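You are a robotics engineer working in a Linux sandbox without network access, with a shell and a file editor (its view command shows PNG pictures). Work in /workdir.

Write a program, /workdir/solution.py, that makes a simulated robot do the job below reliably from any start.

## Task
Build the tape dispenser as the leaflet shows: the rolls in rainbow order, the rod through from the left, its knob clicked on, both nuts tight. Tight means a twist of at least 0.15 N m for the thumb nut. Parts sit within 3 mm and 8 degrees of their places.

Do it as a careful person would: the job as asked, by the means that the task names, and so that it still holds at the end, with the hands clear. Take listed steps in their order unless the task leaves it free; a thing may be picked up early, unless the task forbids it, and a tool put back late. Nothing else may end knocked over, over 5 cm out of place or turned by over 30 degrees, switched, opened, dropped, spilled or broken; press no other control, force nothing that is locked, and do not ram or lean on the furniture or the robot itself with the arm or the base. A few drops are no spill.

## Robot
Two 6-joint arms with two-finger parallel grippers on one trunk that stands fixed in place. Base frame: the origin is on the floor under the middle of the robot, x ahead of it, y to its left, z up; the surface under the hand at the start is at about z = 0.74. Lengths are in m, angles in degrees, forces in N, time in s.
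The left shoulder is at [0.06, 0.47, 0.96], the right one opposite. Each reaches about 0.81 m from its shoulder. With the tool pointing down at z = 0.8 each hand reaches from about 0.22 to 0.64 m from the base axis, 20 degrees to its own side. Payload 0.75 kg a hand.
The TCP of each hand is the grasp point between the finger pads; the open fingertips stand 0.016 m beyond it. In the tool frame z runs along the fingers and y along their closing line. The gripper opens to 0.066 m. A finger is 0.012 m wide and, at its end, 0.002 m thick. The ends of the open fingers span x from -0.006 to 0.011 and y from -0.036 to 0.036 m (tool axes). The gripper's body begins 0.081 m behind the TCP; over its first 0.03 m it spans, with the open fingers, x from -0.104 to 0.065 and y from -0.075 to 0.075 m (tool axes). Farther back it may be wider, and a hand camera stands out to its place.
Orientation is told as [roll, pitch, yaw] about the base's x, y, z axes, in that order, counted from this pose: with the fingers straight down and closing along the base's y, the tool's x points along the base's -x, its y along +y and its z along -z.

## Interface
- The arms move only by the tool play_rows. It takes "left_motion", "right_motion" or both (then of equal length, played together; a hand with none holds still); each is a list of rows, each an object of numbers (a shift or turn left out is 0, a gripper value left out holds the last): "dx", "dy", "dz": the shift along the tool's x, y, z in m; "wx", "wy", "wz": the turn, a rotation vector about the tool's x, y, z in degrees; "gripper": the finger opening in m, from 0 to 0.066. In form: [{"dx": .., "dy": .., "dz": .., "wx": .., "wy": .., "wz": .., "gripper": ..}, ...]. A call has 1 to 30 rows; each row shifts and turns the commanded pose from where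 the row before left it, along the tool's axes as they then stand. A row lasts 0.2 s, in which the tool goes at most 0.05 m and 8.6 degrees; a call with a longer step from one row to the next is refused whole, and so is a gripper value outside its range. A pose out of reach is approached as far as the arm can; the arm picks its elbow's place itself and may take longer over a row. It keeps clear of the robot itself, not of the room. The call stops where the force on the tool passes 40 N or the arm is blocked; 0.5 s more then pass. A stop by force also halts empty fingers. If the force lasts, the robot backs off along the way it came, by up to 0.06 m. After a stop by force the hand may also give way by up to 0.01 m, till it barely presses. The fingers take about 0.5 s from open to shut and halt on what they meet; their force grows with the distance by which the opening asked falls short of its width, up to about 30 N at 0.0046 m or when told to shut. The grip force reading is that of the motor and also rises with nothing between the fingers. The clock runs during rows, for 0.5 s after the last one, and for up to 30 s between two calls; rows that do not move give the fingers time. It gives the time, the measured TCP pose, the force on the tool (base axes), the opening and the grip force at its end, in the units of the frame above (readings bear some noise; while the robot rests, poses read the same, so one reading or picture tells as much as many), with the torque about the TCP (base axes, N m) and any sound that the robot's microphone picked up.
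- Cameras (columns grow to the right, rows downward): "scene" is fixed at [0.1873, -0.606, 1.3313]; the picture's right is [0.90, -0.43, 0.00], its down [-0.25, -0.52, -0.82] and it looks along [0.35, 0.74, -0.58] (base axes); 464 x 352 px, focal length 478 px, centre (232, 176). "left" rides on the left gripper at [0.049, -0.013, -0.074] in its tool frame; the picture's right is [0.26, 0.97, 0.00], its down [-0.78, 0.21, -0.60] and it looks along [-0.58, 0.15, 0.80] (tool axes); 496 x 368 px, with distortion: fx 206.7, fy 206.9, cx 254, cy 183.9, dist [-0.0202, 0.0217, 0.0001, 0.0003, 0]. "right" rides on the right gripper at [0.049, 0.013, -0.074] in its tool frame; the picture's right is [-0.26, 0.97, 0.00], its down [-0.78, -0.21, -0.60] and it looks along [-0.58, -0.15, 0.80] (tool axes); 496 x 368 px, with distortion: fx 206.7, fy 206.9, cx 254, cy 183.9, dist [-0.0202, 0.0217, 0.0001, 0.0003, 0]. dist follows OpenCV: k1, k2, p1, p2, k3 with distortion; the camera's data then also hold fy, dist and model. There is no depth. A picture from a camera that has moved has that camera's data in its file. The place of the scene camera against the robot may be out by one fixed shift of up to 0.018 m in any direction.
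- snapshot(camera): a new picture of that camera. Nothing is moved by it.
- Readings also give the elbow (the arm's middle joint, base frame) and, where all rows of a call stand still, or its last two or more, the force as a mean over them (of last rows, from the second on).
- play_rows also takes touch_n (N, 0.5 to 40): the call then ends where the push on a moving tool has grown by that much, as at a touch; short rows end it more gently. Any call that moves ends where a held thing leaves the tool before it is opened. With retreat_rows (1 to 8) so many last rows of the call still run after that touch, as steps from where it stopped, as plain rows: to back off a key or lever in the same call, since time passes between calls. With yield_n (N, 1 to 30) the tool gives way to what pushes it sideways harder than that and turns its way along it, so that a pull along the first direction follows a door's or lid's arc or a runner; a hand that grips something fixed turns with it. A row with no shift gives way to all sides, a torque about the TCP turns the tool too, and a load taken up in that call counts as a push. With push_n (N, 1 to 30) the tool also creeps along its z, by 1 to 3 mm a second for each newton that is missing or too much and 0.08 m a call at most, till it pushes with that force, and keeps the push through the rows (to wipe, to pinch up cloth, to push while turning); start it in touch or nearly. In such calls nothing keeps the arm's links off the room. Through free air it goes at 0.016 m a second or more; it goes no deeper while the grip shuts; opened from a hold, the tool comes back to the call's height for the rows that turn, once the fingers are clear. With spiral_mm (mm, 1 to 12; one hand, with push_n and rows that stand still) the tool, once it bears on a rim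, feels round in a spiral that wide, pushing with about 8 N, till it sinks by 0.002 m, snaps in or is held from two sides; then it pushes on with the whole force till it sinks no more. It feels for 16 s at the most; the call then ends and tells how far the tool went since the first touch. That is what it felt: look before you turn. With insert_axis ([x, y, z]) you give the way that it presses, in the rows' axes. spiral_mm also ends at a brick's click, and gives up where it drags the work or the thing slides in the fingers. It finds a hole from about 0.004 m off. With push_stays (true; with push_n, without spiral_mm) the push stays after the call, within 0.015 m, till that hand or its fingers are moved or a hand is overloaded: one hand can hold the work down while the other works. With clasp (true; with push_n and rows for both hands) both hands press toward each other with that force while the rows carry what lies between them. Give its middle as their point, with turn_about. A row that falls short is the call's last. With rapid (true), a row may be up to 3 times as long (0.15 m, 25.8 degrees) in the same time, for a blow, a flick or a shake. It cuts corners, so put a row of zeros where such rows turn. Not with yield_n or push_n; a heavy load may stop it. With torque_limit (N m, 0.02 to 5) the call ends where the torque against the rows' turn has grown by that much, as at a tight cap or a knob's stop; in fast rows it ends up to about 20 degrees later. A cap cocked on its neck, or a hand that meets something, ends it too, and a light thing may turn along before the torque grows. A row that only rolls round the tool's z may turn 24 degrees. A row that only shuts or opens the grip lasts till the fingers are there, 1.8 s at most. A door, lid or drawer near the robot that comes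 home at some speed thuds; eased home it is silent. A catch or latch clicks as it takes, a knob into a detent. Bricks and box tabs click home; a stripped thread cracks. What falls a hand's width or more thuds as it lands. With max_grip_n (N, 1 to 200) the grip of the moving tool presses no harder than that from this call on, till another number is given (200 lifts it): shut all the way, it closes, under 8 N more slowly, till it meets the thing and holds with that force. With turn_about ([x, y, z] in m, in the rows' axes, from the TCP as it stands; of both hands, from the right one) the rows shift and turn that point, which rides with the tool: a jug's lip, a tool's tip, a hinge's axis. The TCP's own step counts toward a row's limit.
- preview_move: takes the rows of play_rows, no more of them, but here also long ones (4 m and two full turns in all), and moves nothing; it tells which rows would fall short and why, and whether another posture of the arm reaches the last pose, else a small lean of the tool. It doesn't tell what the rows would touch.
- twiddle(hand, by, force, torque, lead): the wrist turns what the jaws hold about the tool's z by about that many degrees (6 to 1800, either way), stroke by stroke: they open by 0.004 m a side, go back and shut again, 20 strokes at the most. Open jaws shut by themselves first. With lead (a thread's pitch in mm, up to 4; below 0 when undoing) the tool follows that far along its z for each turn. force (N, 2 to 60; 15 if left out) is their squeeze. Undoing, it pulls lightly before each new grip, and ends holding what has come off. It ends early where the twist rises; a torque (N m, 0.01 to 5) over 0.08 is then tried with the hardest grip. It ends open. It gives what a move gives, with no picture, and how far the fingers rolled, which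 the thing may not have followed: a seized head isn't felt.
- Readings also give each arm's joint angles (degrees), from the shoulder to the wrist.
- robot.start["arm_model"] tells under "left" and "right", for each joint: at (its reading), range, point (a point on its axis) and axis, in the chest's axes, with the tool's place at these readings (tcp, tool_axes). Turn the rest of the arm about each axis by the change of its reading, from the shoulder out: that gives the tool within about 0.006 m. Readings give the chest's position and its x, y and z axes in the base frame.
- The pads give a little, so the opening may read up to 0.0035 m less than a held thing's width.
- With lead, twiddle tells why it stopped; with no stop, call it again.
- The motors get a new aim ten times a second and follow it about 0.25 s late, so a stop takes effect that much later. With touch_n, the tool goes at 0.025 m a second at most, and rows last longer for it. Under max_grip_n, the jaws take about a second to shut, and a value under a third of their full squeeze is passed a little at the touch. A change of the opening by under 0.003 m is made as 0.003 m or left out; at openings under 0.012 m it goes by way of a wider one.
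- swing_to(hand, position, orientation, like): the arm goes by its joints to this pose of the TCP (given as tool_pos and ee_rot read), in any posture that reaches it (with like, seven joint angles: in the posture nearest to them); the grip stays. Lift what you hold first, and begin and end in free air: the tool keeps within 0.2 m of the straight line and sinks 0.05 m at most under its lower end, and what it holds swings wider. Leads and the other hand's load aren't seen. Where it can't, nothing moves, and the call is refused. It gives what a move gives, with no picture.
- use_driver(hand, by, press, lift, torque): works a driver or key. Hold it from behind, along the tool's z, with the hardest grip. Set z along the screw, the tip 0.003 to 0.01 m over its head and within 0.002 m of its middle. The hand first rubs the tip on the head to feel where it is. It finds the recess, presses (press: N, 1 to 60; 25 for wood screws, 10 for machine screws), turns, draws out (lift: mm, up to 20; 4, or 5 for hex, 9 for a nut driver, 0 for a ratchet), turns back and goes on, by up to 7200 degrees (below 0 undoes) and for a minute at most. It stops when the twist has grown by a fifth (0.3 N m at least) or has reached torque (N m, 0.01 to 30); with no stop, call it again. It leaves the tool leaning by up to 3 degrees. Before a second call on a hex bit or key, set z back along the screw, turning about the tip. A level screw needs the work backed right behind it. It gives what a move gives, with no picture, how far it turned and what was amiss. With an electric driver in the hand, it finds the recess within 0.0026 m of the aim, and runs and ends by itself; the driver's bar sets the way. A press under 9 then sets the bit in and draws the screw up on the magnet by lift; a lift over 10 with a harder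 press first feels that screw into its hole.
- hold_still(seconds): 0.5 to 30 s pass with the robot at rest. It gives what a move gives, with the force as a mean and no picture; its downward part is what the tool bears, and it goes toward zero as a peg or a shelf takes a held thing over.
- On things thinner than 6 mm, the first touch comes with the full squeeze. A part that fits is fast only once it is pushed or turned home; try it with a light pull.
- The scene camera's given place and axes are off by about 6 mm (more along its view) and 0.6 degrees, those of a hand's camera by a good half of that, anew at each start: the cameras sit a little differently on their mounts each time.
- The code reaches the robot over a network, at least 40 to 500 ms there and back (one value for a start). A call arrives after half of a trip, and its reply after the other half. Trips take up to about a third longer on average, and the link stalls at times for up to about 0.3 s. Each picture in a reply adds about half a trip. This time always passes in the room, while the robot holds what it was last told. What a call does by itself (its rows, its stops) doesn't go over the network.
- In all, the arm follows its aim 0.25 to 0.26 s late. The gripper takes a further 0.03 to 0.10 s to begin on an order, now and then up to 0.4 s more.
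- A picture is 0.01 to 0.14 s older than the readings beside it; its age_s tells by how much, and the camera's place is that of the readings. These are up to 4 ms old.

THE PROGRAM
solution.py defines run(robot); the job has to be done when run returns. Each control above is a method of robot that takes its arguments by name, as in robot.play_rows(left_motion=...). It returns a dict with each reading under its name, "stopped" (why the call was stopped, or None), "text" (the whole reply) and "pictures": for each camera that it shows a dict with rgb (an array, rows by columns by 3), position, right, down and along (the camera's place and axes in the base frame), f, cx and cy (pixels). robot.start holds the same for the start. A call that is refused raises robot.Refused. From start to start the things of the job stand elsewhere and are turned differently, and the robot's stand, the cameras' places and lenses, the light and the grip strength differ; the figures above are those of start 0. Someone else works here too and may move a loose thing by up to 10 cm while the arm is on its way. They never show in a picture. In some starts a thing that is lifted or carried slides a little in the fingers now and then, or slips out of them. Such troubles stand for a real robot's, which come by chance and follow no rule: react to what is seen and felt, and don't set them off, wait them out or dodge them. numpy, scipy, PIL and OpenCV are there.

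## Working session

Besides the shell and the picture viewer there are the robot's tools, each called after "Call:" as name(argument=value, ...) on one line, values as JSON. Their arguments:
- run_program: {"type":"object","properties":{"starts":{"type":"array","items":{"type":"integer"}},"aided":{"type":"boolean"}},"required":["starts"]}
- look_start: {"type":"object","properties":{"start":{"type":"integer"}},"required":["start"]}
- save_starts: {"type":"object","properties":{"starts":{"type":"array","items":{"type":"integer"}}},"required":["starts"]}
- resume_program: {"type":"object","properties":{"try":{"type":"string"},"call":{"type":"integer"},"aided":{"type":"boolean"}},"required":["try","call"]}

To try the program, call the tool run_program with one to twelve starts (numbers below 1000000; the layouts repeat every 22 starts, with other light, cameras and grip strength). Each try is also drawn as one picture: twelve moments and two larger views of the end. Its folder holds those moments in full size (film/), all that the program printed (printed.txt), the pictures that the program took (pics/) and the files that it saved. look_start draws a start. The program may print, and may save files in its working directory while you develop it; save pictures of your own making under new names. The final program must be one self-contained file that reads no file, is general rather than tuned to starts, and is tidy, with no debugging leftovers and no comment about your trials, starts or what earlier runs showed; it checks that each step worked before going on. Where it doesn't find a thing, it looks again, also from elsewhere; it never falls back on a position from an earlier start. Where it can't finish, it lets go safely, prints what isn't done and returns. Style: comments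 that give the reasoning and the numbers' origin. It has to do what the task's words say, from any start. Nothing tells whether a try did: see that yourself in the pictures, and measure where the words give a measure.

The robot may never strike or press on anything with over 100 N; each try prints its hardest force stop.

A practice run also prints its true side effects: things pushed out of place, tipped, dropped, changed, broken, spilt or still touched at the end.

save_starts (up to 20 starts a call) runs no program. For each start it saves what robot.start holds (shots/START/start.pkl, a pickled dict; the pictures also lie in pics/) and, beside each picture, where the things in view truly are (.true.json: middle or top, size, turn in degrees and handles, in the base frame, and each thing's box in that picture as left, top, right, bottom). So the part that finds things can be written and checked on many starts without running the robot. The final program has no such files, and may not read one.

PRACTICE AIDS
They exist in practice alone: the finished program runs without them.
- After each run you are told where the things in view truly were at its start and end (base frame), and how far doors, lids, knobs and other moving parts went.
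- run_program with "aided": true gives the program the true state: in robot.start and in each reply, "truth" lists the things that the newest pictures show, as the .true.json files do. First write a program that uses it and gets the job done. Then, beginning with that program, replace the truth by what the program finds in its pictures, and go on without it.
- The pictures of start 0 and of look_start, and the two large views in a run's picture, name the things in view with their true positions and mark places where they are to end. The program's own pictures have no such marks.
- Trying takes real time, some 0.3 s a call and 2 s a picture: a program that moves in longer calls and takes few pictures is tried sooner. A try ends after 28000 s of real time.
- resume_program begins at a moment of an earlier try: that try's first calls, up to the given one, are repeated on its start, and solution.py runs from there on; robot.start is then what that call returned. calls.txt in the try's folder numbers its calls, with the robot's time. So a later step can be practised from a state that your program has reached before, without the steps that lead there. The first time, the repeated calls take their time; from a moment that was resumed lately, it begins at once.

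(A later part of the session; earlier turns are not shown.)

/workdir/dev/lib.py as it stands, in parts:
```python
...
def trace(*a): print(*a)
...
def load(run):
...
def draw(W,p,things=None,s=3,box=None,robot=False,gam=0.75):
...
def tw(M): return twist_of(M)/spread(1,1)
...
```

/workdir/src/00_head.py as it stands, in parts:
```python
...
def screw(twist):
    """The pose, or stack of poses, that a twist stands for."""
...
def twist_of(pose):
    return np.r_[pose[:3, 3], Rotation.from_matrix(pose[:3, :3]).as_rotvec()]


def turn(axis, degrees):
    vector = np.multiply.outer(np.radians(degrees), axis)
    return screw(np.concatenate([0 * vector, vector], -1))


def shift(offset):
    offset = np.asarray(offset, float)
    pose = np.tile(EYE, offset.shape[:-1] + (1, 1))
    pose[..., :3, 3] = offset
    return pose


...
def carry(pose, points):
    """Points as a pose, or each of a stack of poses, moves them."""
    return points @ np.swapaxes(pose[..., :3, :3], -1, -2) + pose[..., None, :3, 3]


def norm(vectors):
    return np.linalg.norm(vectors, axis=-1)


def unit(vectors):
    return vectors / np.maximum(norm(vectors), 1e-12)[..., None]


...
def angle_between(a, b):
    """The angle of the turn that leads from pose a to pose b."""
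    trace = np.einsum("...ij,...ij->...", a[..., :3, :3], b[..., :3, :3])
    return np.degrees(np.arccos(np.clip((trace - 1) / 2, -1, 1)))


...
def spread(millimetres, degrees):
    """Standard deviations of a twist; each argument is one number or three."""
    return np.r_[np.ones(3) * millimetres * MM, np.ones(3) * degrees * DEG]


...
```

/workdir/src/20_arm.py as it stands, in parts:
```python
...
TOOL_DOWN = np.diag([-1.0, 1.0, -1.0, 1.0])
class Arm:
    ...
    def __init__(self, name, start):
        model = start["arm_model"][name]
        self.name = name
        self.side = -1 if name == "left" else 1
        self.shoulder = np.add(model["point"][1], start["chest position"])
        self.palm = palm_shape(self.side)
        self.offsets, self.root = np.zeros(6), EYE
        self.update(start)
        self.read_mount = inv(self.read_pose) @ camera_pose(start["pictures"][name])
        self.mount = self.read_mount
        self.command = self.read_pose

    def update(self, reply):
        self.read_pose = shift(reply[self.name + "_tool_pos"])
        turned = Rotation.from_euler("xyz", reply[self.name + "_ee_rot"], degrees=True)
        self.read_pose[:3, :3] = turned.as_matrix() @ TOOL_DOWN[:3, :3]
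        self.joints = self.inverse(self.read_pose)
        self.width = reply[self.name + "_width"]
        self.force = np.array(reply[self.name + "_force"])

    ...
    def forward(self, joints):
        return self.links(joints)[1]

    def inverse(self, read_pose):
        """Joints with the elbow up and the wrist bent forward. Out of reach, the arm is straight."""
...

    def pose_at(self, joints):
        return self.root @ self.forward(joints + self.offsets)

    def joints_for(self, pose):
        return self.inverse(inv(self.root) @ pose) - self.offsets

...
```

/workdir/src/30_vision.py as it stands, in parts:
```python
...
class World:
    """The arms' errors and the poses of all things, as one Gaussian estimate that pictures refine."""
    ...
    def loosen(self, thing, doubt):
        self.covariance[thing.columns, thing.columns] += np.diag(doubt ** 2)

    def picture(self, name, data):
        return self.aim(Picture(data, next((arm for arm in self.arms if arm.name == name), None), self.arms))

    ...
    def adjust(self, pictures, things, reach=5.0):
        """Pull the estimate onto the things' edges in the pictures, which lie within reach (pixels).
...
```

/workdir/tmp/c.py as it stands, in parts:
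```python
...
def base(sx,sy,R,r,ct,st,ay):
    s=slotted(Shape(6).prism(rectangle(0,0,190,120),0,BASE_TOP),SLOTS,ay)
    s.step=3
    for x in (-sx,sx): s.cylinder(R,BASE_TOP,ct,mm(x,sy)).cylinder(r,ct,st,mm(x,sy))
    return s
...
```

```bash
cd /workdir && cat > src/50_motion.py <<'E'
# ---------------------------------------------------------------------------- motion

# Friction holds each joint until its command leads it by this much (degrees, from the readings).
FRICTION = np.array([0.15, 0.9, 0.33, 0.14, 0.15, 0.14])
# A joint that is made to move at all stops about this far from where it should.
SCATTER = np.array([0.04, 0.2, 0.12, 0.07, 0.08, 0.1])


def blend(a, b, shares):
    """Poses on the straight way from pose a to pose b."""
    return a @ screw(np.multiply.outer(shares, twist_of(inv(a) @ b)))


class Rig:
    """Moves the arms to where they are really meant to be, in spite of their friction and sag."""

    def __init__(self, robot):
        self.robot = robot
        self.world = World(robot.start)
        self.arms = self.world.arms

    def call(self, name, **arguments):
        reply = getattr(self.robot, name)(**arguments)
        for arm in self.arms:
            arm.update(reply)
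        return reply

    def snapshot(self, arm):
        name = arm.name if arm else "scene"
        return self.world.picture(name, self.robot.snapshot(camera=name)["pictures"][name])

    def play(self, commands, width=None, **options):
        """Send joint commands, one a row, to one arm or both."""
        count = max(len(joints) for joints in commands.values())
        for first in range(0, count, 30):
            motions = {}
            for arm, joints in commands.items():
                rows = motions[arm.name + "_motion"] = []
                for pose in arm.forward(joints[np.minimum(np.arange(first, min(first + 30, count)), len(joints) - 1)]):
                    step = twist_of(inv(arm.command) @ pose) / spread(1000, 1)
                    rows.append(dict(zip(("dx", "dy", "dz", "wx", "wy", "wz"), step.round(7).tolist())))
                    arm.command = pose
                if width is not None:
                    rows[0]["gripper"] = float(width)
            reply = self.call("play_rows", **motions, **options)
            if reply["stopped"]:
                for arm in commands:
                    arm.command = arm.read_pose
                break
        return reply

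    def lead(self, arm, path):
        """Commands that make the joints follow a path: each is pulled ahead the way it has to go."""
        pull = np.clip((arm.inverse(arm.command) - arm.joints - arm.sag(arm.joints)) / FRICTION, -0.5, 0.5)
        commands, passed = [], arm.joints
        for joints in path:
            going = np.abs(joints - passed) > 0.015
            pull = np.where(going, np.sign(joints - passed), pull)
            passed = np.where(going, joints, passed)
            commands.append(joints + arm.sag(joints) + pull * FRICTION)
        return np.array(commands)

    def follow(self, paths, free=True, **options):
        before = {arm: arm.joints for arm in paths}
        commands = {arm: self.lead(arm, path) for arm, path in paths.items()}
        reply = self.play(commands, **options)
        if free and not reply["stopped"]:
            for arm, path in paths.items():
                pull = (commands[arm][-1] - path[-1] - arm.sag(path[-1])) / FRICTION
                short = path[-1] - arm.joints
                arm.trim = arm.trim + np.where(np.abs(pull) > 0.99, 0.6 * np.clip(short, -FRICTION * 2, FRICTION * 2), 0)
        return reply

    def line(self, arm, goal, speed):
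        """Joints along the straight way of the tool, a row apart, at about this speed (mm a second)."""
        start = arm.pose
        length = max(norm(goal[:3, 3] - start[:3, 3]) / MM, 4 * angle_between(start, goal))
        count = int(length / (0.2 * speed)) + 2
        shares = np.linspace(0, 1, count + 1)[1:]
        return arm.joints_for(blend(start, goal, np.r_[0.6 * shares + 0.4 * np.sin(shares * np.pi / 2) ** 2, 1]))

    def glide(self, arm, goal, speed=60.0, **options):
        return self.follow({arm: self.line(arm, goal, speed)}, **options)

    def grip(self, arm, width, **options):
        return self.call("play_rows", **{arm.name + "_motion": [{"gripper": float(width)}]}, **options)

    def settle(self, arm, goal, frame, limits, rounds=8):
        """Bring a frame that rides on the tool within limits (a twist in its axes) of where the goal puts it.

        Each joint that is moved adds its scatter, so only those are moved that pay their way.
        """
        choices = np.array(list(itertools.product((0, 1), repeat=6)))[1:]
        for _ in range(rounds):
            back = inv(arm.pose @ frame)
            miss = twist_of(back @ goal @ frame) / limits
            trace("  settle", miss * limits / spread(1, 1), arm.trim)
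            if np.abs(miss).max() < 1:
                return True
            slopes = np.array([twist_of(back @ pose @ frame) for pose in arm.pose_at(arm.joints + 0.01 * np.eye(6))])
            slopes = slopes.T / 0.01 / limits[:, None] * choices[:, None]
            steps = np.linalg.pinv(slopes) @ miss
            expected = norm(dot(slopes, steps[:, None]) - miss) ** 2 + ((slopes * SCATTER) ** 2).sum((1, 2))
            step, before = steps[expected.argmin()], arm.joints
            self.follow({arm: arm.joints + np.outer((0.5, 1, 1), step)})
            trace("     want", step, "got", arm.joints - before)
        return False
E
python3 - <<'E'
s=open('/workdir/src/20_arm.py').read()
s=s.replace("""        self.command = self.read_pose

""","""        self.command = self.read_pose
        self.trim = np.zeros(6)

""",1)
s=s.replace("""    def pose_at(self""","""    def sag(self, joints):
        \"\"\"How far the commands must lead the joints to bear the arm's weight; trim is what moves have added.\"\"\"
        stretch = np.clip(90 - joints[2], 0, 60) / 40
        return self.trim + np.array([0, -0.45, 0.05, -0.2, -0.1, 0.15]) + stretch * np.array([0, -0.3, 0.25, 0, -0.15, 0])

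    def pose_at(self""",1)
open('/workdir/src/20_arm.py','w').write(s)
E
cat > dev/rec.py <<'E'
"""Wraps the robot to log every call (dev only)."""
import pickle,time,sys,numpy as np
class Rec:
    def __init__(s,robot):
        s._r=robot; s.start=robot.start; s.Refused=robot.Refused; s.n=0; s.f=open('log.pkl','wb'); s.last=robot.start; s.truth=robot.start.get('truth',[])
        pickle.dump(dict(name='start',k={},r=robot.start),s.f)
    def __getattr__(s,name):
        def call(**k):
            r=getattr(s._r,name)(**k); s.n+=1
            if 'left_tool_pos' in r: s.last=r
            if 'truth' in r: s.truth=r['truth']
            pickle.dump(dict(name=name,k=k,r={a:b for a,b in r.items() if a!='pictures'}),s.f); s.f.flush()
            extra={a:b for a,b in r.items() if not any(a.endswith(e) for e in ('tool_pos','ee_rot','force','torque','width','angles','elbow','position','axes','text','truth','pictures','time_s','z of','taken')) and b is not None}
            if extra: print(f'   #{s.n}',name,extra,flush=True)
            return r
        return call
E
cat > dev/probe.py <<'E'
import sys; sys.path.insert(0,'/workdir/dev')
import lib
from lib import *
from rec import Rec
def begin(robot):
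    sys.stdout=open('out.txt','w',buffering=1)
    R=Rec(robot); rig=Rig(R); W=rig.world
    for s in (0,8,11):
        st=pickle.load(open(f'/workdir/shots/{s}/start.pkl','rb'))
        if np.allclose(st['left_tool_pos'],robot.start['left_tool_pos'],atol=1e-3): break
    W0,_=pickle.load(open(f'/workdir/tmp/w{s}.pkl','rb'))
    for a,b in zip(W.arms,W0.arms): a.offsets,a.root,a.mount=b.offsets,b.root,b.mount
    W.things,W.covariance,W.scene_error=W0.things,W0.covariance,W0.scene_error
    T={}
    for t in W.things: t.shape=SHAPES[t.kind]; T.setdefault(t.kind,[]).append(t)
    snap=rig.snapshot
    def snapshot(arm):
        p=snap(arm); p.i=R.n; return p
    rig.snapshot=snapshot
    return R,rig,W,T
def down(p,yaw=0,tilt=0,roll=0):
    """tool at p; camera side toward -x at yaw 0; tilt>0 points the fingers toward +x(yaw)"""
    return shift(p)@turn(Z,yaw)@turn(Y,-tilt)@TOOL_DOWN@turn(Z,roll)
def jmove(rig,arm,goal,**k):
    q=arm.joints_for(goal); n=int(max(np.abs(q-arm.joints).max()/4.5,norm(goal[:3,3]-arm.pose[:3,3])/.025,angle_between(goal,arm.pose)/4.5))+2
    u=np.linspace(0,1,n+1)[1:]; u=np.r_[.6*u+.4*np.sin(u*np.pi/2)**2,1]
    r=rig.follow({arm:arm.joints+np.outer(u,q-arm.joints)},**k); err(arm,goal,'jmove'); return r
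def err(arm,goal,tag=''):
    print(tag,arm.name,'err',(arm.pose[:3,3]-goal[:3,3])*1e3,'q',arm.joints.round(0).astype(int),'F',arm.force,'w',arm.width)
def shot(rig,arm,things,reach=5,tag=''):
    ps=[rig.snapshot(a) for a in (arm if isinstance(arm,(list,tuple)) else [arm])]; old=[t.pose for t in things]
    r=rig.world.adjust(ps,things,reach) if things else {}
    for t,o in zip(things,old): print('  look',ps[0].i,tag,t.name,'%.2f %d'%r[t],'moved',tw(inv(o)@t.pose))
    for p in ps: cv2.imwrite(f'v{p.i:03d}.jpg',draw(rig.world,p,s=2))
    return ps
def truth(R,name): return [(t['centre'],t['yaw'],t['tilt']) for t in R.truth if name in t['name']]
E
cat > solution.py <<'E'
import sys; sys.path.insert(0,'/workdir/dev')
from probe import *
def run(robot):
    R,rig,W,T=begin(robot); L,A=rig.arms; base=T['base'][0]
    # settle tests
    rng=np.random.default_rng(0)
    for arm,p,yaw,tilt in ((A,(.42,-.15,.86),30,0),(A,(.45,-.1,.86),60,20),(L,(.45,.1,.88),0,0),(L,(.36,-.1,.88),-60,40)):
        if arm is L and tilt==0: jmove(rig,A,down((.35,-.4,.95),0))
        g=down(p,yaw,tilt); jmove(rig,arm,shift(.04*Z)@g)
        for k in range(3):
            g=g if k==0 else shift(rng.uniform(-3,3,3)*MM)@g
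            rig.glide(arm,g,40); err(arm,g,'glide')
            fr=inv(g)@shift(g[:3,3]-.045*Z)
            rig.settle(arm,g,fr,spread((.25,.25,1.5),(1,1,.5)))
    jmove(rig,L,down((.35,.25,1.),0))
    # slide the base by a collar
    studs=carry(base.pose,np.array([(x,STUD_Y,22) for x in STUDS])*MM); s=studs[norm(studs-A.shoulder).argmin()]
    g=down(s,30)@mm(-PAD_X,0,-12)
    jmove(rig,A,shift(.06*Z)@g,width=.035); shot(rig,A,[base])
    rig.glide(A,shift(.005*Z)@g,40); err(A,g,'down'); rig.settle(A,g,EYE,spread(1,2),4)
    rig.grip(A,0); err(A,g,'grip')
    g2=shift((-.06,0,.002))@g@turn(Z,40)
    rig.glide(A,g2,40,free=False); err(A,g2,'slid')
    W.set(base,A.pose@inv(g)@base.pose,spread(3,3)); shot(rig,A,[base],10); print(truth(R,'base'))
    rig.grip(A,.035); rig.glide(A,shift(.08*Z)@g2); W.loosen(base,spread(3,3)); shot(rig,A,[base],10); print(truth(R,'base'))
    # swing_to as a resync
    r=rig.call('swing_to',hand='right',position=R.last['right_tool_pos'],orientation=R.last['right_ee_rot']); print(r['text']); err(A,shift(.08*Z)@g2)
E
```

```text
(no output)
```

Call:
run_program(starts=[0], aided=true)

```text
start 0: the program ran to its end; ended at 173 s after 111 calls; force stops 0; side effects: none; picture: runs/007_start0/film.png
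truly, at the start (base frame, m): dispenser base middle [0.424, -0.151, 0.767], turned 57.0 degrees; end plate middle [0.423, 0.222, 0.776], turned -99.0 degrees; end plate middle [0.394, 0.038, 0.776], turned -99.0 degrees; divider middle [0.418, 0.191, 0.772], turned -99.0 degrees; divider middle [0.413, 0.16, 0.772], turned -99.0 degrees; divider middle [0.408, 0.13, 0.772], turned -99.0 degrees; divider middle [0.403, 0.099, 0.772], turned -99.0 degrees; divider middle [0.398, 0.068, 0.772], turned -99.0 degrees; spotted tape roll middle [0.507, 0.134, 0.769], turned -86.0 degrees; spotted tape roll middle [0.5, 0.236, 0.769], turned -86.0 degrees; spotted tape roll middle [0.511, 0.066, 0.769], turned -86.0 degrees; spotted tape roll middle [0.502, 0.202, 0.769], turned -86.0 degrees; spotted tape roll middle [0.509, 0.1, 0.769], turned -86.0 degrees; spotted tape roll middle [0.504, 0.168, 0.769], turned -86.0 degrees; dispenser rod middle [0.62, 0.141, 0.762], turned -179.0 degrees; tear bar middle [0.532, 0.299, 0.746], turned -169.0 degrees
truly, at the end (base frame, m): dispenser base middle [0.395, -0.157, 0.767], turned 34.0 degrees; end plate middle [0.423, 0.222, 0.776], turned -99.0 degrees; end plate middle [0.394, 0.038, 0.776], turned -99.0 degrees; divider middle [0.418, 0.191, 0.772], turned -99.0 degrees; divider middle [0.413, 0.16, 0.772], turned -99.0 degrees; divider middle [0.408, 0.13, 0.772], turned -99.0 degrees; divider middle [0.403, 0.099, 0.772], turned -99.0 degrees; divider middle [0.398, 0.068, 0.772], turned -99.0 degrees; spotted tape roll middle [0.507, 0.134, 0.769], turned -86.0 degrees; spotted tape roll middle [0.5, 0.236, 0.769], turned -86.0 degrees; spotted tape roll middle [0.511, 0.066, 0.769], turned -86.0 degrees;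 spotted tape roll middle [0.502, 0.202, 0.769], turned -86.0 degrees; spotted tape roll middle [0.509, 0.1, 0.769], turned -86.0 degrees; spotted tape roll middle [0.504, 0.168, 0.769], turned -86.0 degrees; dispenser rod middle [0.62, 0.141, 0.762], turned -179.0 degrees; tear bar middle [0.532, 0.299, 0.746], turned -169.0 degrees
```

```bash
cd /workdir && d=$(ls -d runs/* | tail -1); echo $d; cut -c1-170 $d/out.txt | sed 's/  */ /g' | head -150
```

```text
runs/007_start0
jmove right err [ 1.58 -0.41 1.32] q [ 41 29 79 2 72 11] F [ 4.10 3.60 6.00] w 0.066
glide right err [-1.05 1.87 1.29] q [ 41 32 83 1 66 11] F [ 3.30 3.00 5.90] w 0.066
 settle [ 1.02 -1.75 -1.30 0.14 0.05 0.09] [-0.04 -0.02 0.35 -0.03 -0.28 -0.11]
 want [ 0.00 -0.00 0.00 -0.51 0.10 0.12] got [-0.04 0.01 0.06 -0.09 0.04 -0.00]
 settle [ 1.04 -0.84 -0.91 0.27 0.01 0.09] [-0.04 -0.02 0.35 -0.20 -0.25 -0.04]
 want [ 0.00 0.00 0.00 -0.34 0.00 0.00] got [ 0.04 -0.00 0.03 -0.11 -0.00 0.08]
 settle [ 1.09 -0.68 -0.81 0.36 0.06 0.09] [-0.04 -0.02 0.35 -0.34 -0.25 -0.04]
 want [ 0.00 0.00 0.00 -0.31 -0.09 0.00] got [-0.01 -0.04 0.20 -0.39 -0.39 0.14]
 settle [-0.33 0.18 -0.24 0.46 0.47 0.08] [-0.04 -0.02 0.35 -0.29 -0.07 -0.04]
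 want [ 0.00 0.00 0.00 0.09 0.00 -0.12] got [-0.00 0.02 0.02 0.02 0.05 -0.11]
 settle [ 0.04 0.42 0.07 0.52 0.38 -0.02] [-0.04 -0.02 0.35 -0.25 -0.07 -0.04]
 want [ 0.00 0.00 0.00 0.08 0.00 0.00] got [ 0.12 -0.04 0.18 -0.02 -0.24 0.22]
 settle [ 0.68 -0.23 0.55 0.46 0.47 0.07] [-0.04 -0.02 0.35 -0.19 -0.07 -0.04]
 want [ 0.00 0.00 0.00 -0.16 -0.08 0.00] got [-0.01 0.05 -0.05 0.02 0.10 -0.02]
 settle [ 0.84 -0.09 0.76 0.51 0.39 0.07] [-0.04 -0.02 0.35 -0.30 -0.18 -0.04]
 want [ 0.00 -0.00 -0.00 -0.16 -0.13 0.00] got [-0.01 0.01 -0.02 -0.00 0.01 -0.01]
 settle [ 0.74 -0.09 0.76 0.51 0.39 0.07] [-0.04 -0.02 0.35 -0.40 -0.26 -0.04]
 want [ 0.00 -0.00 0.00 -0.14 -0.11 0.00] got [-0.02 0.05 -0.09 -0.48 -0.07 0.08]
glide right err [ 0.10 -0.97 -1.15] q [ 41 32 84 1 65 11] F [ 1.00 2.40 4.80] w 0.066
 settle [-0.19 0.86 1.15 -0.14 0.11 0.26] [ 0.03 0.05 0.09 -0.25 -0.10 -0.12]
 want [ 0.00 -0.00 -0.00 0.20 -0.10 -0.35] got [-0.03 -0.02 0.10 0.09 -0.19 -0.37]
 settle [-0.29 0.66 1.45 -0.27 0.14 -0.04] [ 0.03 0.05 0.09 -0.19 -0.05 -0.10]
 want [ 0.00 0.00 0.00 0.18 0.00 0.00] got [ 0.04 0.05 -0.05 0.24 0.05 0.04]
 settle [ 0.55 -0.22 1.67 -0.39 -0.05 0.06] [ 0.03 0.05 0.09 -0.22 -0.05 -0.10]
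 want [ 0.00 0.00 0.00 -0.14 0.00 0.00] got [ 0.01 -0.02 0.08 -0.02 -0.16 0.01]
 settle [ 0.39 -0.36 1.87 -0.45 0.04 0.06] [ 0.03 0.05 0.09 -0.29 -0.05 -0.10]
 want [ 0.00 0.00 0.00 -0.14 0.00 0.00] got [-0.02 -0.01 0.05 0.00 -0.05 -0.02]
 settle [ 0.39 -0.16 2.07 -0.45 0.04 0.06] [ 0.03 0.05 0.09 -0.38 -0.05 -0.10]
 want [ 0.00 0.00 0.00 -0.10 0.00 0.00] got [-0.04 0.04 -0.03 0.02 0.09 -0.04]
 settle [ 0.46 0.19 2.27 -0.39 -0.05 0.06] [ 0.03 0.05 0.09 -0.45 -0.05 -0.10]
 want [ 0.00 0.00 0.00 0.00 -0.11 0.00] got [-0.08 0.00 0.02 0.00 -0.02 0.02]
 settle [ 0.05 0.69 2.36 -0.39 -0.05 0.16] [ 0.03 0.05 0.09 -0.45 -0.10 -0.10]
 want [ 0.00 0.00 0.00 0.12 -0.11 -0.21] got [ 0.02 0.04 -0.07 -0.06 -0.25 -0.56]
 settle [-1.02 -0.23 2.37 -0.54 0.20 -0.45] [ 0.03 0.05 0.09 -0.34 -0.02 0.06]
 want [ 0.00 0.00 -0.00 0.13 0.22 0.39] got [-0.00 0.01 0.04 0.02 0.03 0.59]
glide right err [-1.77 -2.66 -4.72] q [ 41 32 84 1 65 11] F [-2.00 -2.30 -9.70] w 0.066
 settle [ 2.05 3.09 4.76 0.61 -0.38 -0.33] [ 0.03 -0.11 -0.22 -0.14 0.15 0.09]
 want [ 0.00 -0.56 0.00 0.25 -0.50 0.22] got [-0.00 -0.50 -0.08 0.39 -0.21 0.53]
 settle [ 1.00 0.21 0.13 -0.18 -0.02 0.37] [ 0.03 -0.15 -0.22 -0.22 -0.03 -0.08]
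 want [ 0.00 -0.00 -0.00 -0.13 -0.21 -0.32] got [ 0.00 0.01 -0.11 -0.34 -0.44 -0.56]
 settle [-1.77 -0.52 -0.27 -0.30 0.59 -0.34] [ 0.03 -0.15 -0.22 -0.10 0.11 0.07]
 want [ 0.00 -0.00 -0.00 0.20 0.39 0.25] got [-0.02 -0.06 0.07 0.21 -0.06 0.29]
 settle [-1.29 -0.97 -0.46 -0.48 0.49 0.06] [ 0.03 -0.15 -0.22 -0.10 0.29 0.05]
 want [ 0.00 0.00 0.00 0.00 0.38 0.00] got [ 0.01 -0.07 0.07 -0.00 0.50 0.02]
 settle [ 0.59 0.62 -0.68 -0.14 0.11 0.07] [ 0.03 -0.15 -0.22 -0.10 0.22 0.05]
 want [ 0.00 0.00 0.00 0.00 -0.20 0.00] got [ 0.04 -0.01 -0.08 -0.04 -0.10 0.06]
 settle [-0.05 -0.17 -1.18 -0.24 0.29 0.07] [ 0.03 -0.15 -0.22 -0.10 0.16 0.05]
jmove right err [-0.53 -0.67 -0.41] q [ 40 28 84 10 50 -24] F [10.90 10.10 -2.50] w 0.066
glide right err [ 0.29 2.07 4.35] q [ 41 31 86 11 44 -25] F [ 3.10 2.80 5.60] w 0.066
 settle [-0.29 -2.37 -4.33 -0.36 -0.01 -0.13] [ 0.04 -0.03 0.07 -0.32 -0.15 0.03]
 want [ 0.00 0.59 0.00 -0.54 0.00 0.46] got [ 0.11 0.33 0.13 -0.74 -0.18 0.49]
 settle [-0.16 -0.67 -0.39 0.26 0.06 -0.09] [ 0.04 0.12 0.07 -0.20 -0.15 0.01]
 want [ 0.00 0.00 -0.00 -0.16 0.12 0.21] got [-0.05 0.02 0.02 0.05 0.42 -0.08]
 settle [ 1.11 0.66 0.33 0.51 -0.30 -0.15] [ 0.04 0.12 0.07 -0.33 -0.33 0.18]
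 want [ 0.00 0.00 0.00 0.00 -0.32 0.00] got [ 0.06 0.02 -0.01 -0.06 -0.36 0.00]
 settle [ 0.18 -0.50 0.11 0.35 0.01 -0.19] [ 0.04 0.12 0.07 -0.33 -0.30 0.18]
 want [ 0.00 0.00 0.00 -0.19 0.00 0.37] got [-0.02 -0.01 0.06 -0.11 -0.09 0.34]
 settle [-0.12 -0.11 0.31 0.34 0.01 0.11] [ 0.04 0.12 0.07 -0.38 -0.30 0.19]
glide right err [ 0.75 -0.09 0.02] q [ 41 31 86 10 44 -25] F [-8.70 -6.30 1.90] w 0.066
 settle [-0.98 0.12 -0.02 0.04 0.29 -0.06] [ 0.03 0.12 0.04 -0.23 -0.17 0.17]
 want [ 0.00 0.00 0.00 0.21 0.17 0.00] got [-0.00 0.00 0.02 -0.04 -0.03 0.12]
 settle [-1.08 0.22 0.08 0.04 0.29 0.04] [ 0.03 0.12 0.04 -0.08 -0.04 0.17]
 want [ 0.00 0.00 0.00 0.27 0.18 -0.14] got [-0.01 0.04 -0.04 0.35 0.12 -0.17]
 settle [-0.28 -0.37 0.20 -0.10 0.05 0.03] [ 0.03 0.12 0.04 -0.13 -0.01 0.19]
 want [ 0.00 -0.00 0.00 0.00 0.11 -0.14] got [ 0.02 -0.01 0.03 -0.01 -0.03 0.02]
 settle [-0.08 -0.47 0.30 -0.10 0.05 0.03] [ 0.03 0.12 0.04 -0.13 0.08 0.09]
 want [ 0.00 -0.00 0.00 -0.11 0.09 0.00] got [ 0.00 -0.00 0.04 0.05 -0.03 -0.13]
 settle [ 0.12 -0.47 0.50 -0.10 0.05 -0.07] [ 0.03 0.12 0.04 -0.22 0.15 0.09]
 want [ 0.00 -0.00 0.00 -0.16 0.00 0.24] got [ 0.00 0.02 -0.03 -0.06 0.09 0.05]
 settle [ 0.26 -0.20 0.70 -0.01 -0.00 -0.07] [ 0.03 0.12 0.04 -0.28 0.15 0.20]
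 want [ 0.00 0.00 0.00 -0.10 0.00 0.00] got [-0.02 -0.01 0.05 0.01 -0.03 -0.03]
 settle [ 0.26 -0.00 0.80 -0.01 -0.00 -0.07] [ 0.03 0.12 0.04 -0.35 0.15 0.20]
 want [ 0.00 0.00 0.00 0.00 0.00 -0.15] got [-0.02 -0.01 0.05 0.01 -0.03 -0.03]
 settle [ 0.26 0.20 0.90 -0.01 -0.00 -0.07] [ 0.03 0.12 0.04 -0.35 0.15 0.13]
 want [ 0.00 0.00 0.00 0.00 -0.08 0.00] got [-0.01 0.01 0.03 0.01 -0.04 -0.02]
glide right err [-1.86 -2.42 -2.01] q [ 41 32 86 10 44 -25] F [-15.30 -12.80 -0.10] w 0.066
 settle [ 2.00 2.77 2.04 0.47 -0.18 -0.23] [ 0.03 0.19 -0.27 -0.22 0.09 0.21]
 want [ 0.00 -0.00 0.00 0.38 -0.80 0.00] got [ 0.02 -0.01 -0.00 0.18 -0.60 0.26]
 settle [ 0.49 0.75 1.21 -0.05 0.13 0.16] [ 0.03 0.19 -0.27 -0.10 -0.03 0.21]
 want [ 0.00 -0.00 0.00 0.13 -0.20 -0.26] got [-0.01 0.04 -0.31 0.01 -0.04 0.01]
 settle [-1.18 -0.54 -0.27 -0.27 0.36 0.20] [ 0.03 0.19 -0.27 -0.02 -0.13 0.05]
 want [ 0.00 0.00 0.00 0.09 0.32 -0.20] got [ 0.00 0.03 -0.02 0.39 -0.11 -0.28]
 settle [-0.91 -1.75 -0.34 -0.53 0.30 0.12] [ 0.03 0.19 -0.27 -0.19 0.05 0.10]
 want [ 0.00 0.00 0.00 -0.30 0.44 0.00] got [ 0.01 -0.02 0.06 -0.40 0.16 0.20]
 settle [-0.74 -0.26 0.12 -0.18 0.31 0.10] [ 0.03 0.19 -0.27 -0.13 0.22 0.10]
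 want [ 0.00 -0.00 -0.00 0.00 0.18 0.12] got [ 0.02 0.03 -0.04 -0.05 0.77 0.07]
 settle [ 1.78 1.35 1.04 0.29 -0.28 0.01] [ 0.03 0.19 -0.27 -0.13 0.04 0.13]
 want [ 0.00 0.00 0.00 0.00 -0.55 0.00] got [ 0.03 -0.02 0.00 0.01 -0.43 0.20]
 settle [ 0.58 0.09 0.42 -0.01 0.00 0.23] [ 0.03 0.19 -0.27 -0.13 -0.03 0.13]
 want [ 0.00 0.00 0.00 0.00 -0.12 -0.42] got [-0.01 0.04 -0.07 -0.00 0.03 -0.00]
 settle [ 0.38 -0.01 0.42 -0.01 0.00 0.23] [ 0.03 0.19 -0.27 -0.13 -0.12 -0.04]
 want [ 0.00 0.00 0.00 0.00 0.00 -0.49] got [-0.07 0.01 0.02 0.49 -0.19 -0.99]
jmove right err [ 0.85 -0.37 2.09] q [ 12 -8 120 2 67 12] F [14.10 5.10 -0.70] w 0.066
jmove left err [ 1.26 0.32 1.72] q [44 41 54 -1 86 44] F [-18.30 17.70 -2.70] w 0.066
glide left err [ 0.52 0.37 1.81] q [44 42 59 -1 79 44] F [ 4.30 -2.90 6.20] w 0.066
 settle [-0.83 -0.32 -1.81 0.06 0.38 -0.05] [ 0.06 0.17 0.10 -0.01 -0.02 -0.20]
 want [ 0.00 0.00 0.00 0.19 0.09 0.00] got [-0.03 0.00 0.03 0.21 0.18 -0.07]
 settle [ 0.31 -0.52 -1.61 0.06 0.08 -0.05] [ 0.06 0.17 0.10 -0.02 -0.07 -0.20]
 want [ 0.00 0.00 0.00 0.00 -0.14 0.00] got [ 0.01 -0.01 0.04 0.00 -0.03 0.01]
 settle [ 0.41 -0.52 -1.51 0.06 0.08 -0.05] [ 0.06 0.17 0.10 -0.02 -0.14 -0.20]
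 want [ 0.00 0.00 0.00 0.00 -0.15 0.00] got [ 0.01 -0.02 0.16 0.01 -0.57 0.02]
 settle [-0.63 0.72 -0.83 0.36 0.38 -0.06] [ 0.06 0.17 0.10 -0.02 0.04 -0.20]
 want [ 0.00 -0.00 0.00 0.00 0.22 0.00] got [ 0.08 0.13 0.02 -0.01 0.14 -0.02]
 settle [ 0.54 0.56 0.48 0.16 0.18 0.04] [ 0.06 0.17 0.10 -0.02 0.10 -0.20]
 want [ 0.00 0.00 0.00 -0.19 0.00 0.00] got [ 0.00 -0.03 0.02 -0.15 0.29 0.03]
 settle [ 1.03 -0.77 0.30 -0.14 0.08 0.05] [ 0.06 0.17 0.10 -0.04 0.10 -0.20]
 want [ 0.00 0.00 0.00 0.00 -0.30 0.00] got [ 0.03 -0.02 0.01 -0.07 -0.07 0.05]
 settle [ 0.85 -0.57 0.20 -0.14 0.18 0.05] [ 0.06 0.17 0.10 -0.04 -0.04 -0.20]
 want [ 0.00 0.00 0.00 0.00 -0.24 0.00] got [ 0.02 0.01 -0.17 0.01 -0.13 0.02]
 settle [-0.01 0.58 -0.52 0.06 0.38 0.04] [ 0.06 0.17 0.10 -0.04 -0.11 -0.20]
 want [ 0.00 0.00 0.00 -0.10 0.10 0.00] got [-0.02 -0.10 0.15 -0.15 0.09 -0.09]
glide left err [-0.34 0.28 -0.60] q [44 43 57 -1 80 44] F [-19.10 18.40 -1.10] w 0.066
 settle [ 0.28 -0.46 0.60 -0.23 0.07 0.07] [ 0.01 0.16 0.04 0.13 -0.10 -0.20]
 want [ 0.00 0.00 0.00 0.00 -0.12 0.00] got [-0.02 -0.03 0.04 0.08 -0.23 -0.03]
 settle [-0.20 0.19 0.58 -0.03 0.18 0.06] [ 0.01 0.16 0.04 0.13 -0.04 -0.20]
glide left err [-1.00 0.88 -6.68] q [44 43 59 -1 80 44] F [ 21.80 -21.50 -1.00] w 0.066
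 settle [ 1.41 -1.23 6.70 -0.54 -0.62 0.07] [ 0.02 -0.28 0.07 0.10 -0.11 -0.15]
 want [ 0.00 -0.82 0.00 0.00 0.00 0.00] got [-0.02 -0.77 0.40 -0.06 -0.27 -0.10]
 settle [ 0.67 -1.09 1.44 -0.14 -0.12 0.16] [ 0.02 -0.30 0.07 0.10 -0.11 -0.15]
 want [ 0.00 -0.00 -0.00 0.08 -0.29 0.14] got [ 0.00 -0.04 -0.03 0.02 -0.49 0.31]
 settle [-0.94 0.61 0.90 0.26 0.28 -0.15] [ 0.02 -0.30 0.07 0.14 0.01 -0.25]
 want [ 0.00 -0.00 0.00 0.00 0.26 -0.15] got [-0.01 -0.05 0.05 -0.01 0.13 -0.31]
 settle [-0.47 0.03 0.71 0.16 0.18 0.15] [ 0.02 -0.30 0.07 0.14 0.08 -0.16]
 want [ 0.00 0.00 -0.00 0.07 0.09 0.14] got [-0.03 -0.07 0.09 0.21 0.06 -0.07]
 settle [ 0.38 0.12 0.50 0.26 -0.02 0.15] [ 0.02 -0.30 0.07 0.05 0.10 -0.04]
 want [ 0.00 -0.00 0.00 -0.08 0.00 0.17] got [ 0.03 -0.01 -0.02 -0.28 0.03 0.38]
 settle [-0.26 -0.54 0.32 0.06 0.18 -0.15] [ 0.02 -0.30 0.07 0.17 0.10 -0.17]
 want [ 0.00 0.00 0.00 0.14 0.00 -0.18] got [ 0.00 0.04 -0.15 0.21 0.33 -0.04]
 settle [ 0.87 -0.34 -0.08 0.06 -0.12 -0.14] [ 0.02 -0.30 0.07 0.13 0.10 -0.25]
 want [ 0.00 0.00 0.00 -0.09 -0.20 -0.13] got [-0.00 -0.07 0.05 -0.22 -0.06 -0.26]
 settle [ 0.12 -0.92 -0.48 -0.04 0.08 0.16] [ 0.02 -0.30 0.07 0.21 0.01 -0.17]
 want [ 0.00 0.00 -0.00 0.14 -0.17 0.13] got [-0.01 -0.03 -0.03 0.08 -0.01 0.18]
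jmove left err [-0.43 0.07 -5.42] q [63 39 69 -4 34 5] F [ 11.10 -18.90 -2.60] w 0.066
glide left err [ 2.45 -0.54 8.30] q [63 40 71 -5 29 6] F [ 1.10 -1.60 5.30] w 0.066
 settle [-3.00 0.85 -8.27 0.32 0.59 -0.16] [ 0.02 -0.29 0.39 0.54 -0.33 -0.46]
 want [ 0.00 0.69 0.00 1.12 0.16 -0.79] got [-0.04 0.30 0.27 1.03 -0.02 -1.00]
 settle [-0.64 -0.38 -2.90 -0.05 0.05 0.18] [ 0.02 -0.06 0.39 0.59 -0.22 -0.33]
 want [ 0.00 0.00 0.00 0.31 0.00 0.00] got [-0.04 0.00 0.09 0.79 0.09 -0.41]
 settle [ 0.83 -0.53 -2.01 0.00 -0.45 0.16] [ 0.02 -0.06 0.39 0.42 -0.22 -0.33]
 want [ 0.00 0.00 -0.00 -0.29 -0.23 0.29] got [-0.00 0.00 0.00 -0.11 -0.20 0.02]
 settle [ 0.30 -0.03 -2.42 0.14 -0.29 0.19] [ 0.02 -0.06 0.39 0.31 -0.23 -0.17]
 want [ 0.00 -0.00 0.00 -0.17 0.00 0.28] got [ 0.00 0.02 0.01 -0.00 -0.03 0.00]
 settle [ 0.29 -0.03 -2.22 0.14 -0.29 0.19] [ 0.02 -0.06 0.39 0.21 -0.23 0.00]
 want [ 0.00 -0.00 -0.00 -0.17 0.00 0.28] got [-0.01 0.02 -0.01 0.01 -0.01 -0.02]
 settle [ 0.19 -0.03 -2.12 0.14 -0.29 0.19] [ 0.02 -0.06 0.39 0.10 -0.23 0.17]
 want [ 0.00 0.00 0.00 0.00 0.00 -0.12] got [-0.01 0.01 0.00 -0.91 0.01 0.47]
 settle [-1.64 -1.05 -1.98 -0.12 0.18 0.16] [ 0.02 -0.06 0.39 0.10 -0.23 0.00]
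 want [ 0.00 0.00 0.00 0.88 0.00 -0.28] got [ 0.01 0.01 0.03 0.14 -0.04 0.04]
 settle [-1.24 -0.88 -1.79 -0.05 0.05 0.08] [ 0.02 -0.06 0.39 0.27 -0.23 -0.17]
 want [ 0.00 -0.00 0.00 0.69 0.00 -0.27] got [ 0.01 0.01 0.01 0.06 -0.01 0.03]
```

```bash
cd /workdir && tail -12 runs/007_start0/out.txt | cut -c1-250 | sed 's/  */ /g'; cat >> dev/lib.py <<'E'
def calls(run):
    out=[]
    with open(f'/workdir/runs/{run}/log.pkl','rb') as f:
        while True:
            try: out.append(pickle.load(f))
            except Exception: return out
def jac(arm,q):
    M=arm.forward(q); D=arm.forward(q+.01*np.eye(6))
    return np.c_[D[:,:3,3]-M[:3,3],Rotation.from_matrix(D[:,:3,:3]@M[:3,:3].T).as_rotvec()].T/(.01*DEG)
E
cat > tmp/f.py <<'E'
import sys; sys.path.insert(0,'/workdir/dev')
from lib import *
L=calls('007_start0'); A=Arm('right',L[0]['r']); C=A.command; pt=np.zeros(6)
for l in L[1:24]:
    C0=C; q0=A.joints
    for r in l['k'].get('right_motion',[]): C=C@screw(np.array([r.get(k,0) for k in("dx","dy","dz","wx","wy","wz")])*spread(1000,1))
    A.update(l['r']); tau=jac(A,A.joints).T@np.r_[A.force,l['r']['right_wrist_torque']]
    d=tw(inv(C0)@C); print('%.2f %.2f'%(norm(d[:3]),norm(d[3:])),'dc',(A.inverse(C)-A.inverse(C0))[1:],'dq',(A.joints-q0)[1:],'tau',tau[1:])
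E
python3 tmp/f.py | sed 's/  */ /g'
```

```text
left_elbow: [0.1109, 0.4312, 1.2589]
right_tool_pos: [0.3629, -0.235, 0.8534]
right_ee_rot: [0.3, 0.8, -10.9]
right_force: [-0.1, -0.5, 4.5]
right_wrist_torque: [-0.04, -0.07, 0.06]
right_width: 0.0353
right_grip_force: 0.1
right_joint angles: [37.3, 16.5, 0.0, 109.7, 1.1, 54.1, 47.5]
right_elbow: [0.1731, -0.3839, 1.2312]
chest position: [-0.0001, 0.0001, 0.9602]
chest axes: [[1.0, 0.0, 0.0], [0.0, 1.0, 0.0], [0.0, 0.0, 1.0]]
 right err [ 0.14 -2.57 -2.76] q [ 37 17 110 1 54 48] F [-0.10 -0.50 4.50] w 0.0353
237.54 29.49 dc [ 17.10 8.20 1.37 -25.43 -48.93] dq [ 16.75 7.46 1.63 -24.97 -49.04] tau [-2.81 -2.92 -0.07 -0.70 0.00]
40.82 0.45 dc [ 2.94 3.31 -0.39 -6.17 0.33] dq [ 2.92 3.16 -0.34 -5.91 0.54] tau [-2.88 -2.65 0.14 -0.49 0.01]
5.39 0.57 dc [-0.45 -0.28 -0.57 0.55 0.41] dq [ 0.01 0.06 -0.09 0.04 -0.00] tau [-1.30 -0.43 0.08 -0.05 0.02]
0.42 0.20 dc [-0.00 0.00 -0.08 -0.10 -0.12] dq [-0.00 0.03 -0.11 -0.00 0.08] tau [-0.67 0.04 0.14 0.08 0.06]
1.30 0.39 dc [-0.00 0.00 -0.22 -0.31 0.00] dq [-0.04 0.20 -0.39 -0.39 0.14] tau [-2.16 -3.82 0.09 -1.66 0.02]
1.14 0.32 dc [-0.04 -0.00 0.34 0.00 -0.10] dq [ 0.02 0.02 0.02 0.05 -0.11] tau [-1.94 -3.10 0.04 -1.25 0.05]
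0.15 0.10 dc [ 0.00 0.00 0.05 0.00 0.07] dq [-0.04 0.18 -0.02 -0.24 0.22] tau [-2.04 -3.65 -0.10 -1.63 -0.01]
1.67 0.50 dc [-0.02 0.17 -0.48 -0.39 0.22] dq [ 0.05 -0.05 0.02 0.10 -0.02] tau [-0.25 0.64 0.16 0.61 0.02]
0.35 0.11 dc [ 0.00 -0.00 -0.09 -0.06 0.00] dq [ 0.01 -0.02 -0.00 0.01 -0.01] tau [ 0.14 1.68 0.22 1.21 0.04]
0.32 0.10 dc [-0.00 0.00 -0.08 -0.06 -0.00] dq [ 0.05 -0.09 -0.48 -0.07 0.08] tau [-0.89 -0.75 -0.04 0.10 -0.02]
9.09 1.53 dc [ 0.68 0.55 1.30 -0.26 -1.04] dq [ 0.00 0.66 1.22 -0.77 -0.89] tau [-2.50 -2.02 0.14 -0.42 0.00]
4.84 0.96 dc [-0.49 0.00 0.21 -0.42 -0.29] dq [-0.02 0.10 0.09 -0.19 -0.37] tau [-0.30 0.52 0.07 0.64 0.06]
0.46 0.17 dc [-0.02 -0.00 0.14 0.04 0.06] dq [ 0.05 -0.05 0.24 0.05 0.04] tau [-0.34 0.42 -0.02 0.30 -0.03]
1.21 0.39 dc [ 0.00 -0.00 -0.39 0.05 0.04] dq [-0.02 0.08 -0.02 -0.16 0.01] tau [-1.69 -2.57 0.16 -0.93 0.04]
0.21 0.09 dc [-0.00 0.00 -0.09 -0.00 0.01] dq [-0.01 0.05 0.00 -0.05 -0.02] tau [-0.65 -1.51 0.22 -0.74 0.04]
0.21 0.06 dc [-0.00 -0.00 -0.04 -0.05 0.00] dq [ 0.04 -0.03 0.02 0.09 -0.04] tau [-1.35 -1.55 0.22 -0.49 0.04]
0.93 0.27 dc [ 0.00 0.00 0.12 -0.24 -0.00] dq [ 0.00 0.02 0.00 -0.02 0.02] tau [ 0.43 1.23 0.14 0.62 0.03]
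1.08 0.36 dc [ 0.00 -0.00 0.33 -0.08 -0.32] dq [ 0.04 -0.07 -0.06 -0.25 -0.56] tau [-1.32 -2.17 -0.02 -0.82 -0.02]
1.62 0.70 dc [-0.00 0.00 0.05 0.46 0.50] dq [ 0.01 0.04 0.02 0.03 0.59] tau [-1.96 -4.14 -0.07 -2.10 -0.00]
17.83 1.40 dc [-1.60 -0.79 -0.65 1.15 0.67] dq [-0.09 0.08 -0.56 1.13 0.34] tau [ 4.55 3.21 -0.00 0.19 0.01]
2.73 1.07 dc [-0.45 0.37 0.44 -0.84 0.13] dq [-0.50 -0.08 0.39 -0.21 0.53] tau [ 1.42 -1.55 -0.12 -1.48 0.04]
4.19 0.78 dc [ 0.47 0.00 -0.36 -0.09 -0.45] dq [ 0.01 -0.11 -0.34 -0.44 -0.56] tau [ 1.08 -0.54 0.27 -0.56 0.09]
2.46 0.93 dc [ 0.01 0.00 0.40 0.60 0.43] dq [-0.06 0.07 0.21 -0.06 0.29] tau [-0.28 -4.05 -0.12 -2.96 -0.07]
```

```bash
cd /workdir && grep -v -e settle -e want runs/007_start0/out.txt | tail -32 | head -12| cut -c1-200 | sed 's/  */ /g'; cat > solution.py <<'E'
import sys; sys.path.insert(0,'/workdir/dev')
from probe import *
def run(robot):
    R,rig,W,T=begin(robot); L,A=rig.arms
    jmove(rig,A,down((.42,-.2,.9),30,0)); jmove(rig,L,down((.42,.2,.9),-30,0))
    c={a:a.inverse(a.command) for a in rig.arms}
    for a in c: c[a][:3]=(a.joints+a.sag(a.joints))[:3]
    rig.play({a:np.array([c[a]]*3) for a in c})
    for j,step in ((4,.06),(3,.06),(0,.03),(2,.06)):
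        out={a:[] for a in c}; F={a:[] for a in c}; p0={a:a.read_pose[:3,3] for a in c}; J={a:jac(a,a.joints)[:3,j]*DEG for a in c}
        for k in range(26):
            for a in c: c[a]=c[a]+np.eye(6)[j]*step*(1 if k<13 else -1)
            rig.play({A:np.array([c[A]]*2),L:np.array([c[L]+np.eye(6)[5]*1.5,c[L]])})
            for a in c: out[a].append((a.read_pose[:3,3]-p0[a])@J[a]/(J[a]@J[a])); F[a].append(a.force@unit(J[a]))
        for a in c:
            print(j,a.name,' '.join('%d'%round(100*x) for x in out[a])); print('   F',' '.join('%.0f'%x for x in F[a]))
E
```

```text
glide left err [-0.16 0.97 -0.11] q [63 41 72 -5 28 6] F [ 1.70 -1.70 5.80] w 0.066
glide left err [-0.67 -0.75 -3.46] q [63 41 72 -5 28 6] F [ 7.80 -13.70 -4.00] w 0.066
jmove left err [-2.05 -0.73 3.11] q [ 37 1 99 0 79 37] F [ 12.90 -10.30 1.70] w 0.066
jmove right err [-2.94 1.21 -3.75] q [ 33 26 98 1 55 3] F [-12.70 -8.60 3.30] w 0.035
 look 100 base 0.97 224 moved [ 0.00 0.00 0.00 0.00 -0.00 -0.00]
down right err [ 1.79 0.57 5.03] q [ 32 33 99 2 48 2] F [ 2.50 2.80 5.50] w 0.035
grip right err [-0.02 0.36 0.47] q [ 33 33 100 1 46 3] F [ 4.30 2.20 1.10] w 0.0135
slid right err [-1.37 0.72 -1.54] q [ 38 27 112 1 41 48] F [12.30 10.30 -9.10] w 0.0135
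 look 107 base 0.31 143 moved [-0.33 -0.12 0.05 0.47 0.58 0.11]
[([0.395, -0.157, 0.767], 34.0, 0)]
 look 110 base 0.22 242 moved [ 0.39 -0.10 -0.19 0.24 -0.37 -0.37]
[([0.395, -0.157, 0.767], 34.0, 0)]
```

Call:
run_program(starts=[0], aided=true)

```text
start 0: the program ran to its end; ended at 129 s after 107 calls; force stops 0; side effects: none; picture: runs/008_start0/film.png
truly, at the start (base frame, m): dispenser base middle [0.424, -0.151, 0.767], turned 57.0 degrees; end plate middle [0.423, 0.222, 0.776], turned -99.0 degrees; end plate middle [0.394, 0.038, 0.776], turned -99.0 degrees; divider middle [0.418, 0.191, 0.772], turned -99.0 degrees; divider middle [0.413, 0.16, 0.772], turned -99.0 degrees; divider middle [0.408, 0.13, 0.772], turned -99.0 degrees; divider middle [0.403, 0.099, 0.772], turned -99.0 degrees; divider middle [0.398, 0.068, 0.772], turned -99.0 degrees; spotted tape roll middle [0.507, 0.134, 0.769], turned -86.0 degrees; spotted tape roll middle [0.5, 0.236, 0.769], turned -86.0 degrees; spotted tape roll middle [0.511, 0.066, 0.769], turned -86.0 degrees; spotted tape roll middle [0.502, 0.202, 0.769], turned -86.0 degrees; spotted tape roll middle [0.509, 0.1, 0.769], turned -86.0 degrees; spotted tape roll middle [0.504, 0.168, 0.769], turned -86.0 degrees; dispenser rod middle [0.62, 0.141, 0.762], turned -179.0 degrees; tear bar middle [0.532, 0.299, 0.746], turned -169.0 degrees
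truly, at the end (base frame, m): dispenser base middle [0.424, -0.151, 0.767], turned 57.0 degrees; end plate middle [0.423, 0.222, 0.776], turned -99.0 degrees; end plate middle [0.394, 0.038, 0.776], turned -99.0 degrees; divider middle [0.418, 0.191, 0.772], turned -99.0 degrees; divider middle [0.413, 0.16, 0.772], turned -99.0 degrees; divider middle [0.408, 0.13, 0.772], turned -99.0 degrees; divider middle [0.403, 0.099, 0.772], turned -99.0 degrees; divider middle [0.398, 0.068, 0.772], turned -99.0 degrees; spotted tape roll middle [0.507, 0.134, 0.769], turned -86.0 degrees; spotted tape roll middle [0.5, 0.236, 0.769], turned -86.0 degrees; spotted tape roll middle [0.511, 0.066, 0.769], turned -86.0 degrees; spotted tape roll middle [0.502, 0.202, 0.769], turned -86.0 degrees; spotted tape roll middle [0.509, 0.1, 0.769], turned -86.0 degrees; spotted tape roll middle [0.504, 0.168, 0.769], turned -86.0 degrees; dispenser rod middle [0.62, 0.141, 0.762], turned -179.0 degrees; tear bar middle [0.532, 0.299, 0.746], turned -169.0 degrees
```

```bash
cd /workdir && cat > o <<'E'
#!/bin/bash
# prints out.txt of the latest run (optionally of start $1)
d=$(ls -d /workdir/runs/*_start${1:-*} | tail -1); echo $d; sed 's/  */ /g' $d/out.txt | cut -c1-${W:-220}
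E
chmod +x o; ./o
```

```text
/workdir/runs/008_start0
jmove right err [ 0.52 -1.80 0.99] q [ 36 23 90 2 68 6] F [ 4.00 3.10 6.00] w 0.066
jmove left err [ 0.95 0.92 1.97] q [37 23 88 -1 69 7] F [ 2.30 -2.10 6.70] w 0.066
4 left 1 -1 -4 28 25 25 26 25 26 72 67 59 56 52 51 50 46 44 39 28 12 -14 -1 -1 -3 -5
 F -3 -12 -13 10 -1 -4 -3 -5 -4 3 2 4 -4 -6 5 2 -5 5 1 -0 -5 -6 -4 -6 -6 -5
4 right -4 -8 -14 -25 -27 -27 -27 -23 -16 -16 -11 -7 -2 7 7 14 14 16 11 6 2 4 -2 -6 -51 -47
 F 7 7 10 3 3 -0 -3 -2 1 1 -7 -6 -8 -6 -4 2 5 8 8 8 7 4 3 3 -6 -6
3 left 2 13 20 29 33 34 36 32 39 32 39 60 72 56 53 36 42 29 43 33 14 27 29 22 4 12
 F 2 0 0 0 -0 0 1 1 1 1 0 1 -0 0 -0 0 -0 -0 1 0 -0 0 1 -0 0 -0
3 right 2 3 5 5 21 22 21 20 20 38 38 56 55 57 60 61 63 56 57 57 24 26 27 28 28 33
 F -0 1 -1 -0 0 -0 -0 0 0 -0 1 0 -1 -1 0 0 0 0 -0 -0 -0 -1 -1 -1 -0 -0
0 left -10 -14 -18 -4 -1 -3 -4 3 4 5 22 17 23 24 21 23 22 12 14 7 2 0 1 -3 -1 0
 F 1 1 -1 -0 0 -0 -1 -1 -1 0 -0 -0 0 1 0 0 -1 -0 1 1 0 -1 1 -0 -1 0
0 right -1 -1 -1 -1 -2 -1 -1 0 0 0 4 4 11 11 12 13 13 14 13 14 14 13 -2 -2 -3 -3
 F 0 -0 1 1 0 1 -1 -1 -1 1 0 -1 -1 -0 -1 0 -0 0 -0 0 1 0 0 1 0 0
2 left -9 -5 -5 2 4 6 7 15 17 19 29 44 46 48 41 41 40 39 38 31 31 29 27 25 20 17
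 F -7 2 2 2 0 -1 0 0 2 -8 -9 1 -3 7 -6 6 6 1 1 -3 2 0 -1 8 5 4
2 right 2 2 3 7 8 13 17 32 36 38 41 45 49 53 55 54 52 53 47 44 44 22 -3 -9 -8 -9
 F -3 4 -8 -0 -3 -11 -8 -8 -7 -6 -5 -10 -9 -7 -4 7 8 13 8 12 10 13 14 -0 -0 -0
```

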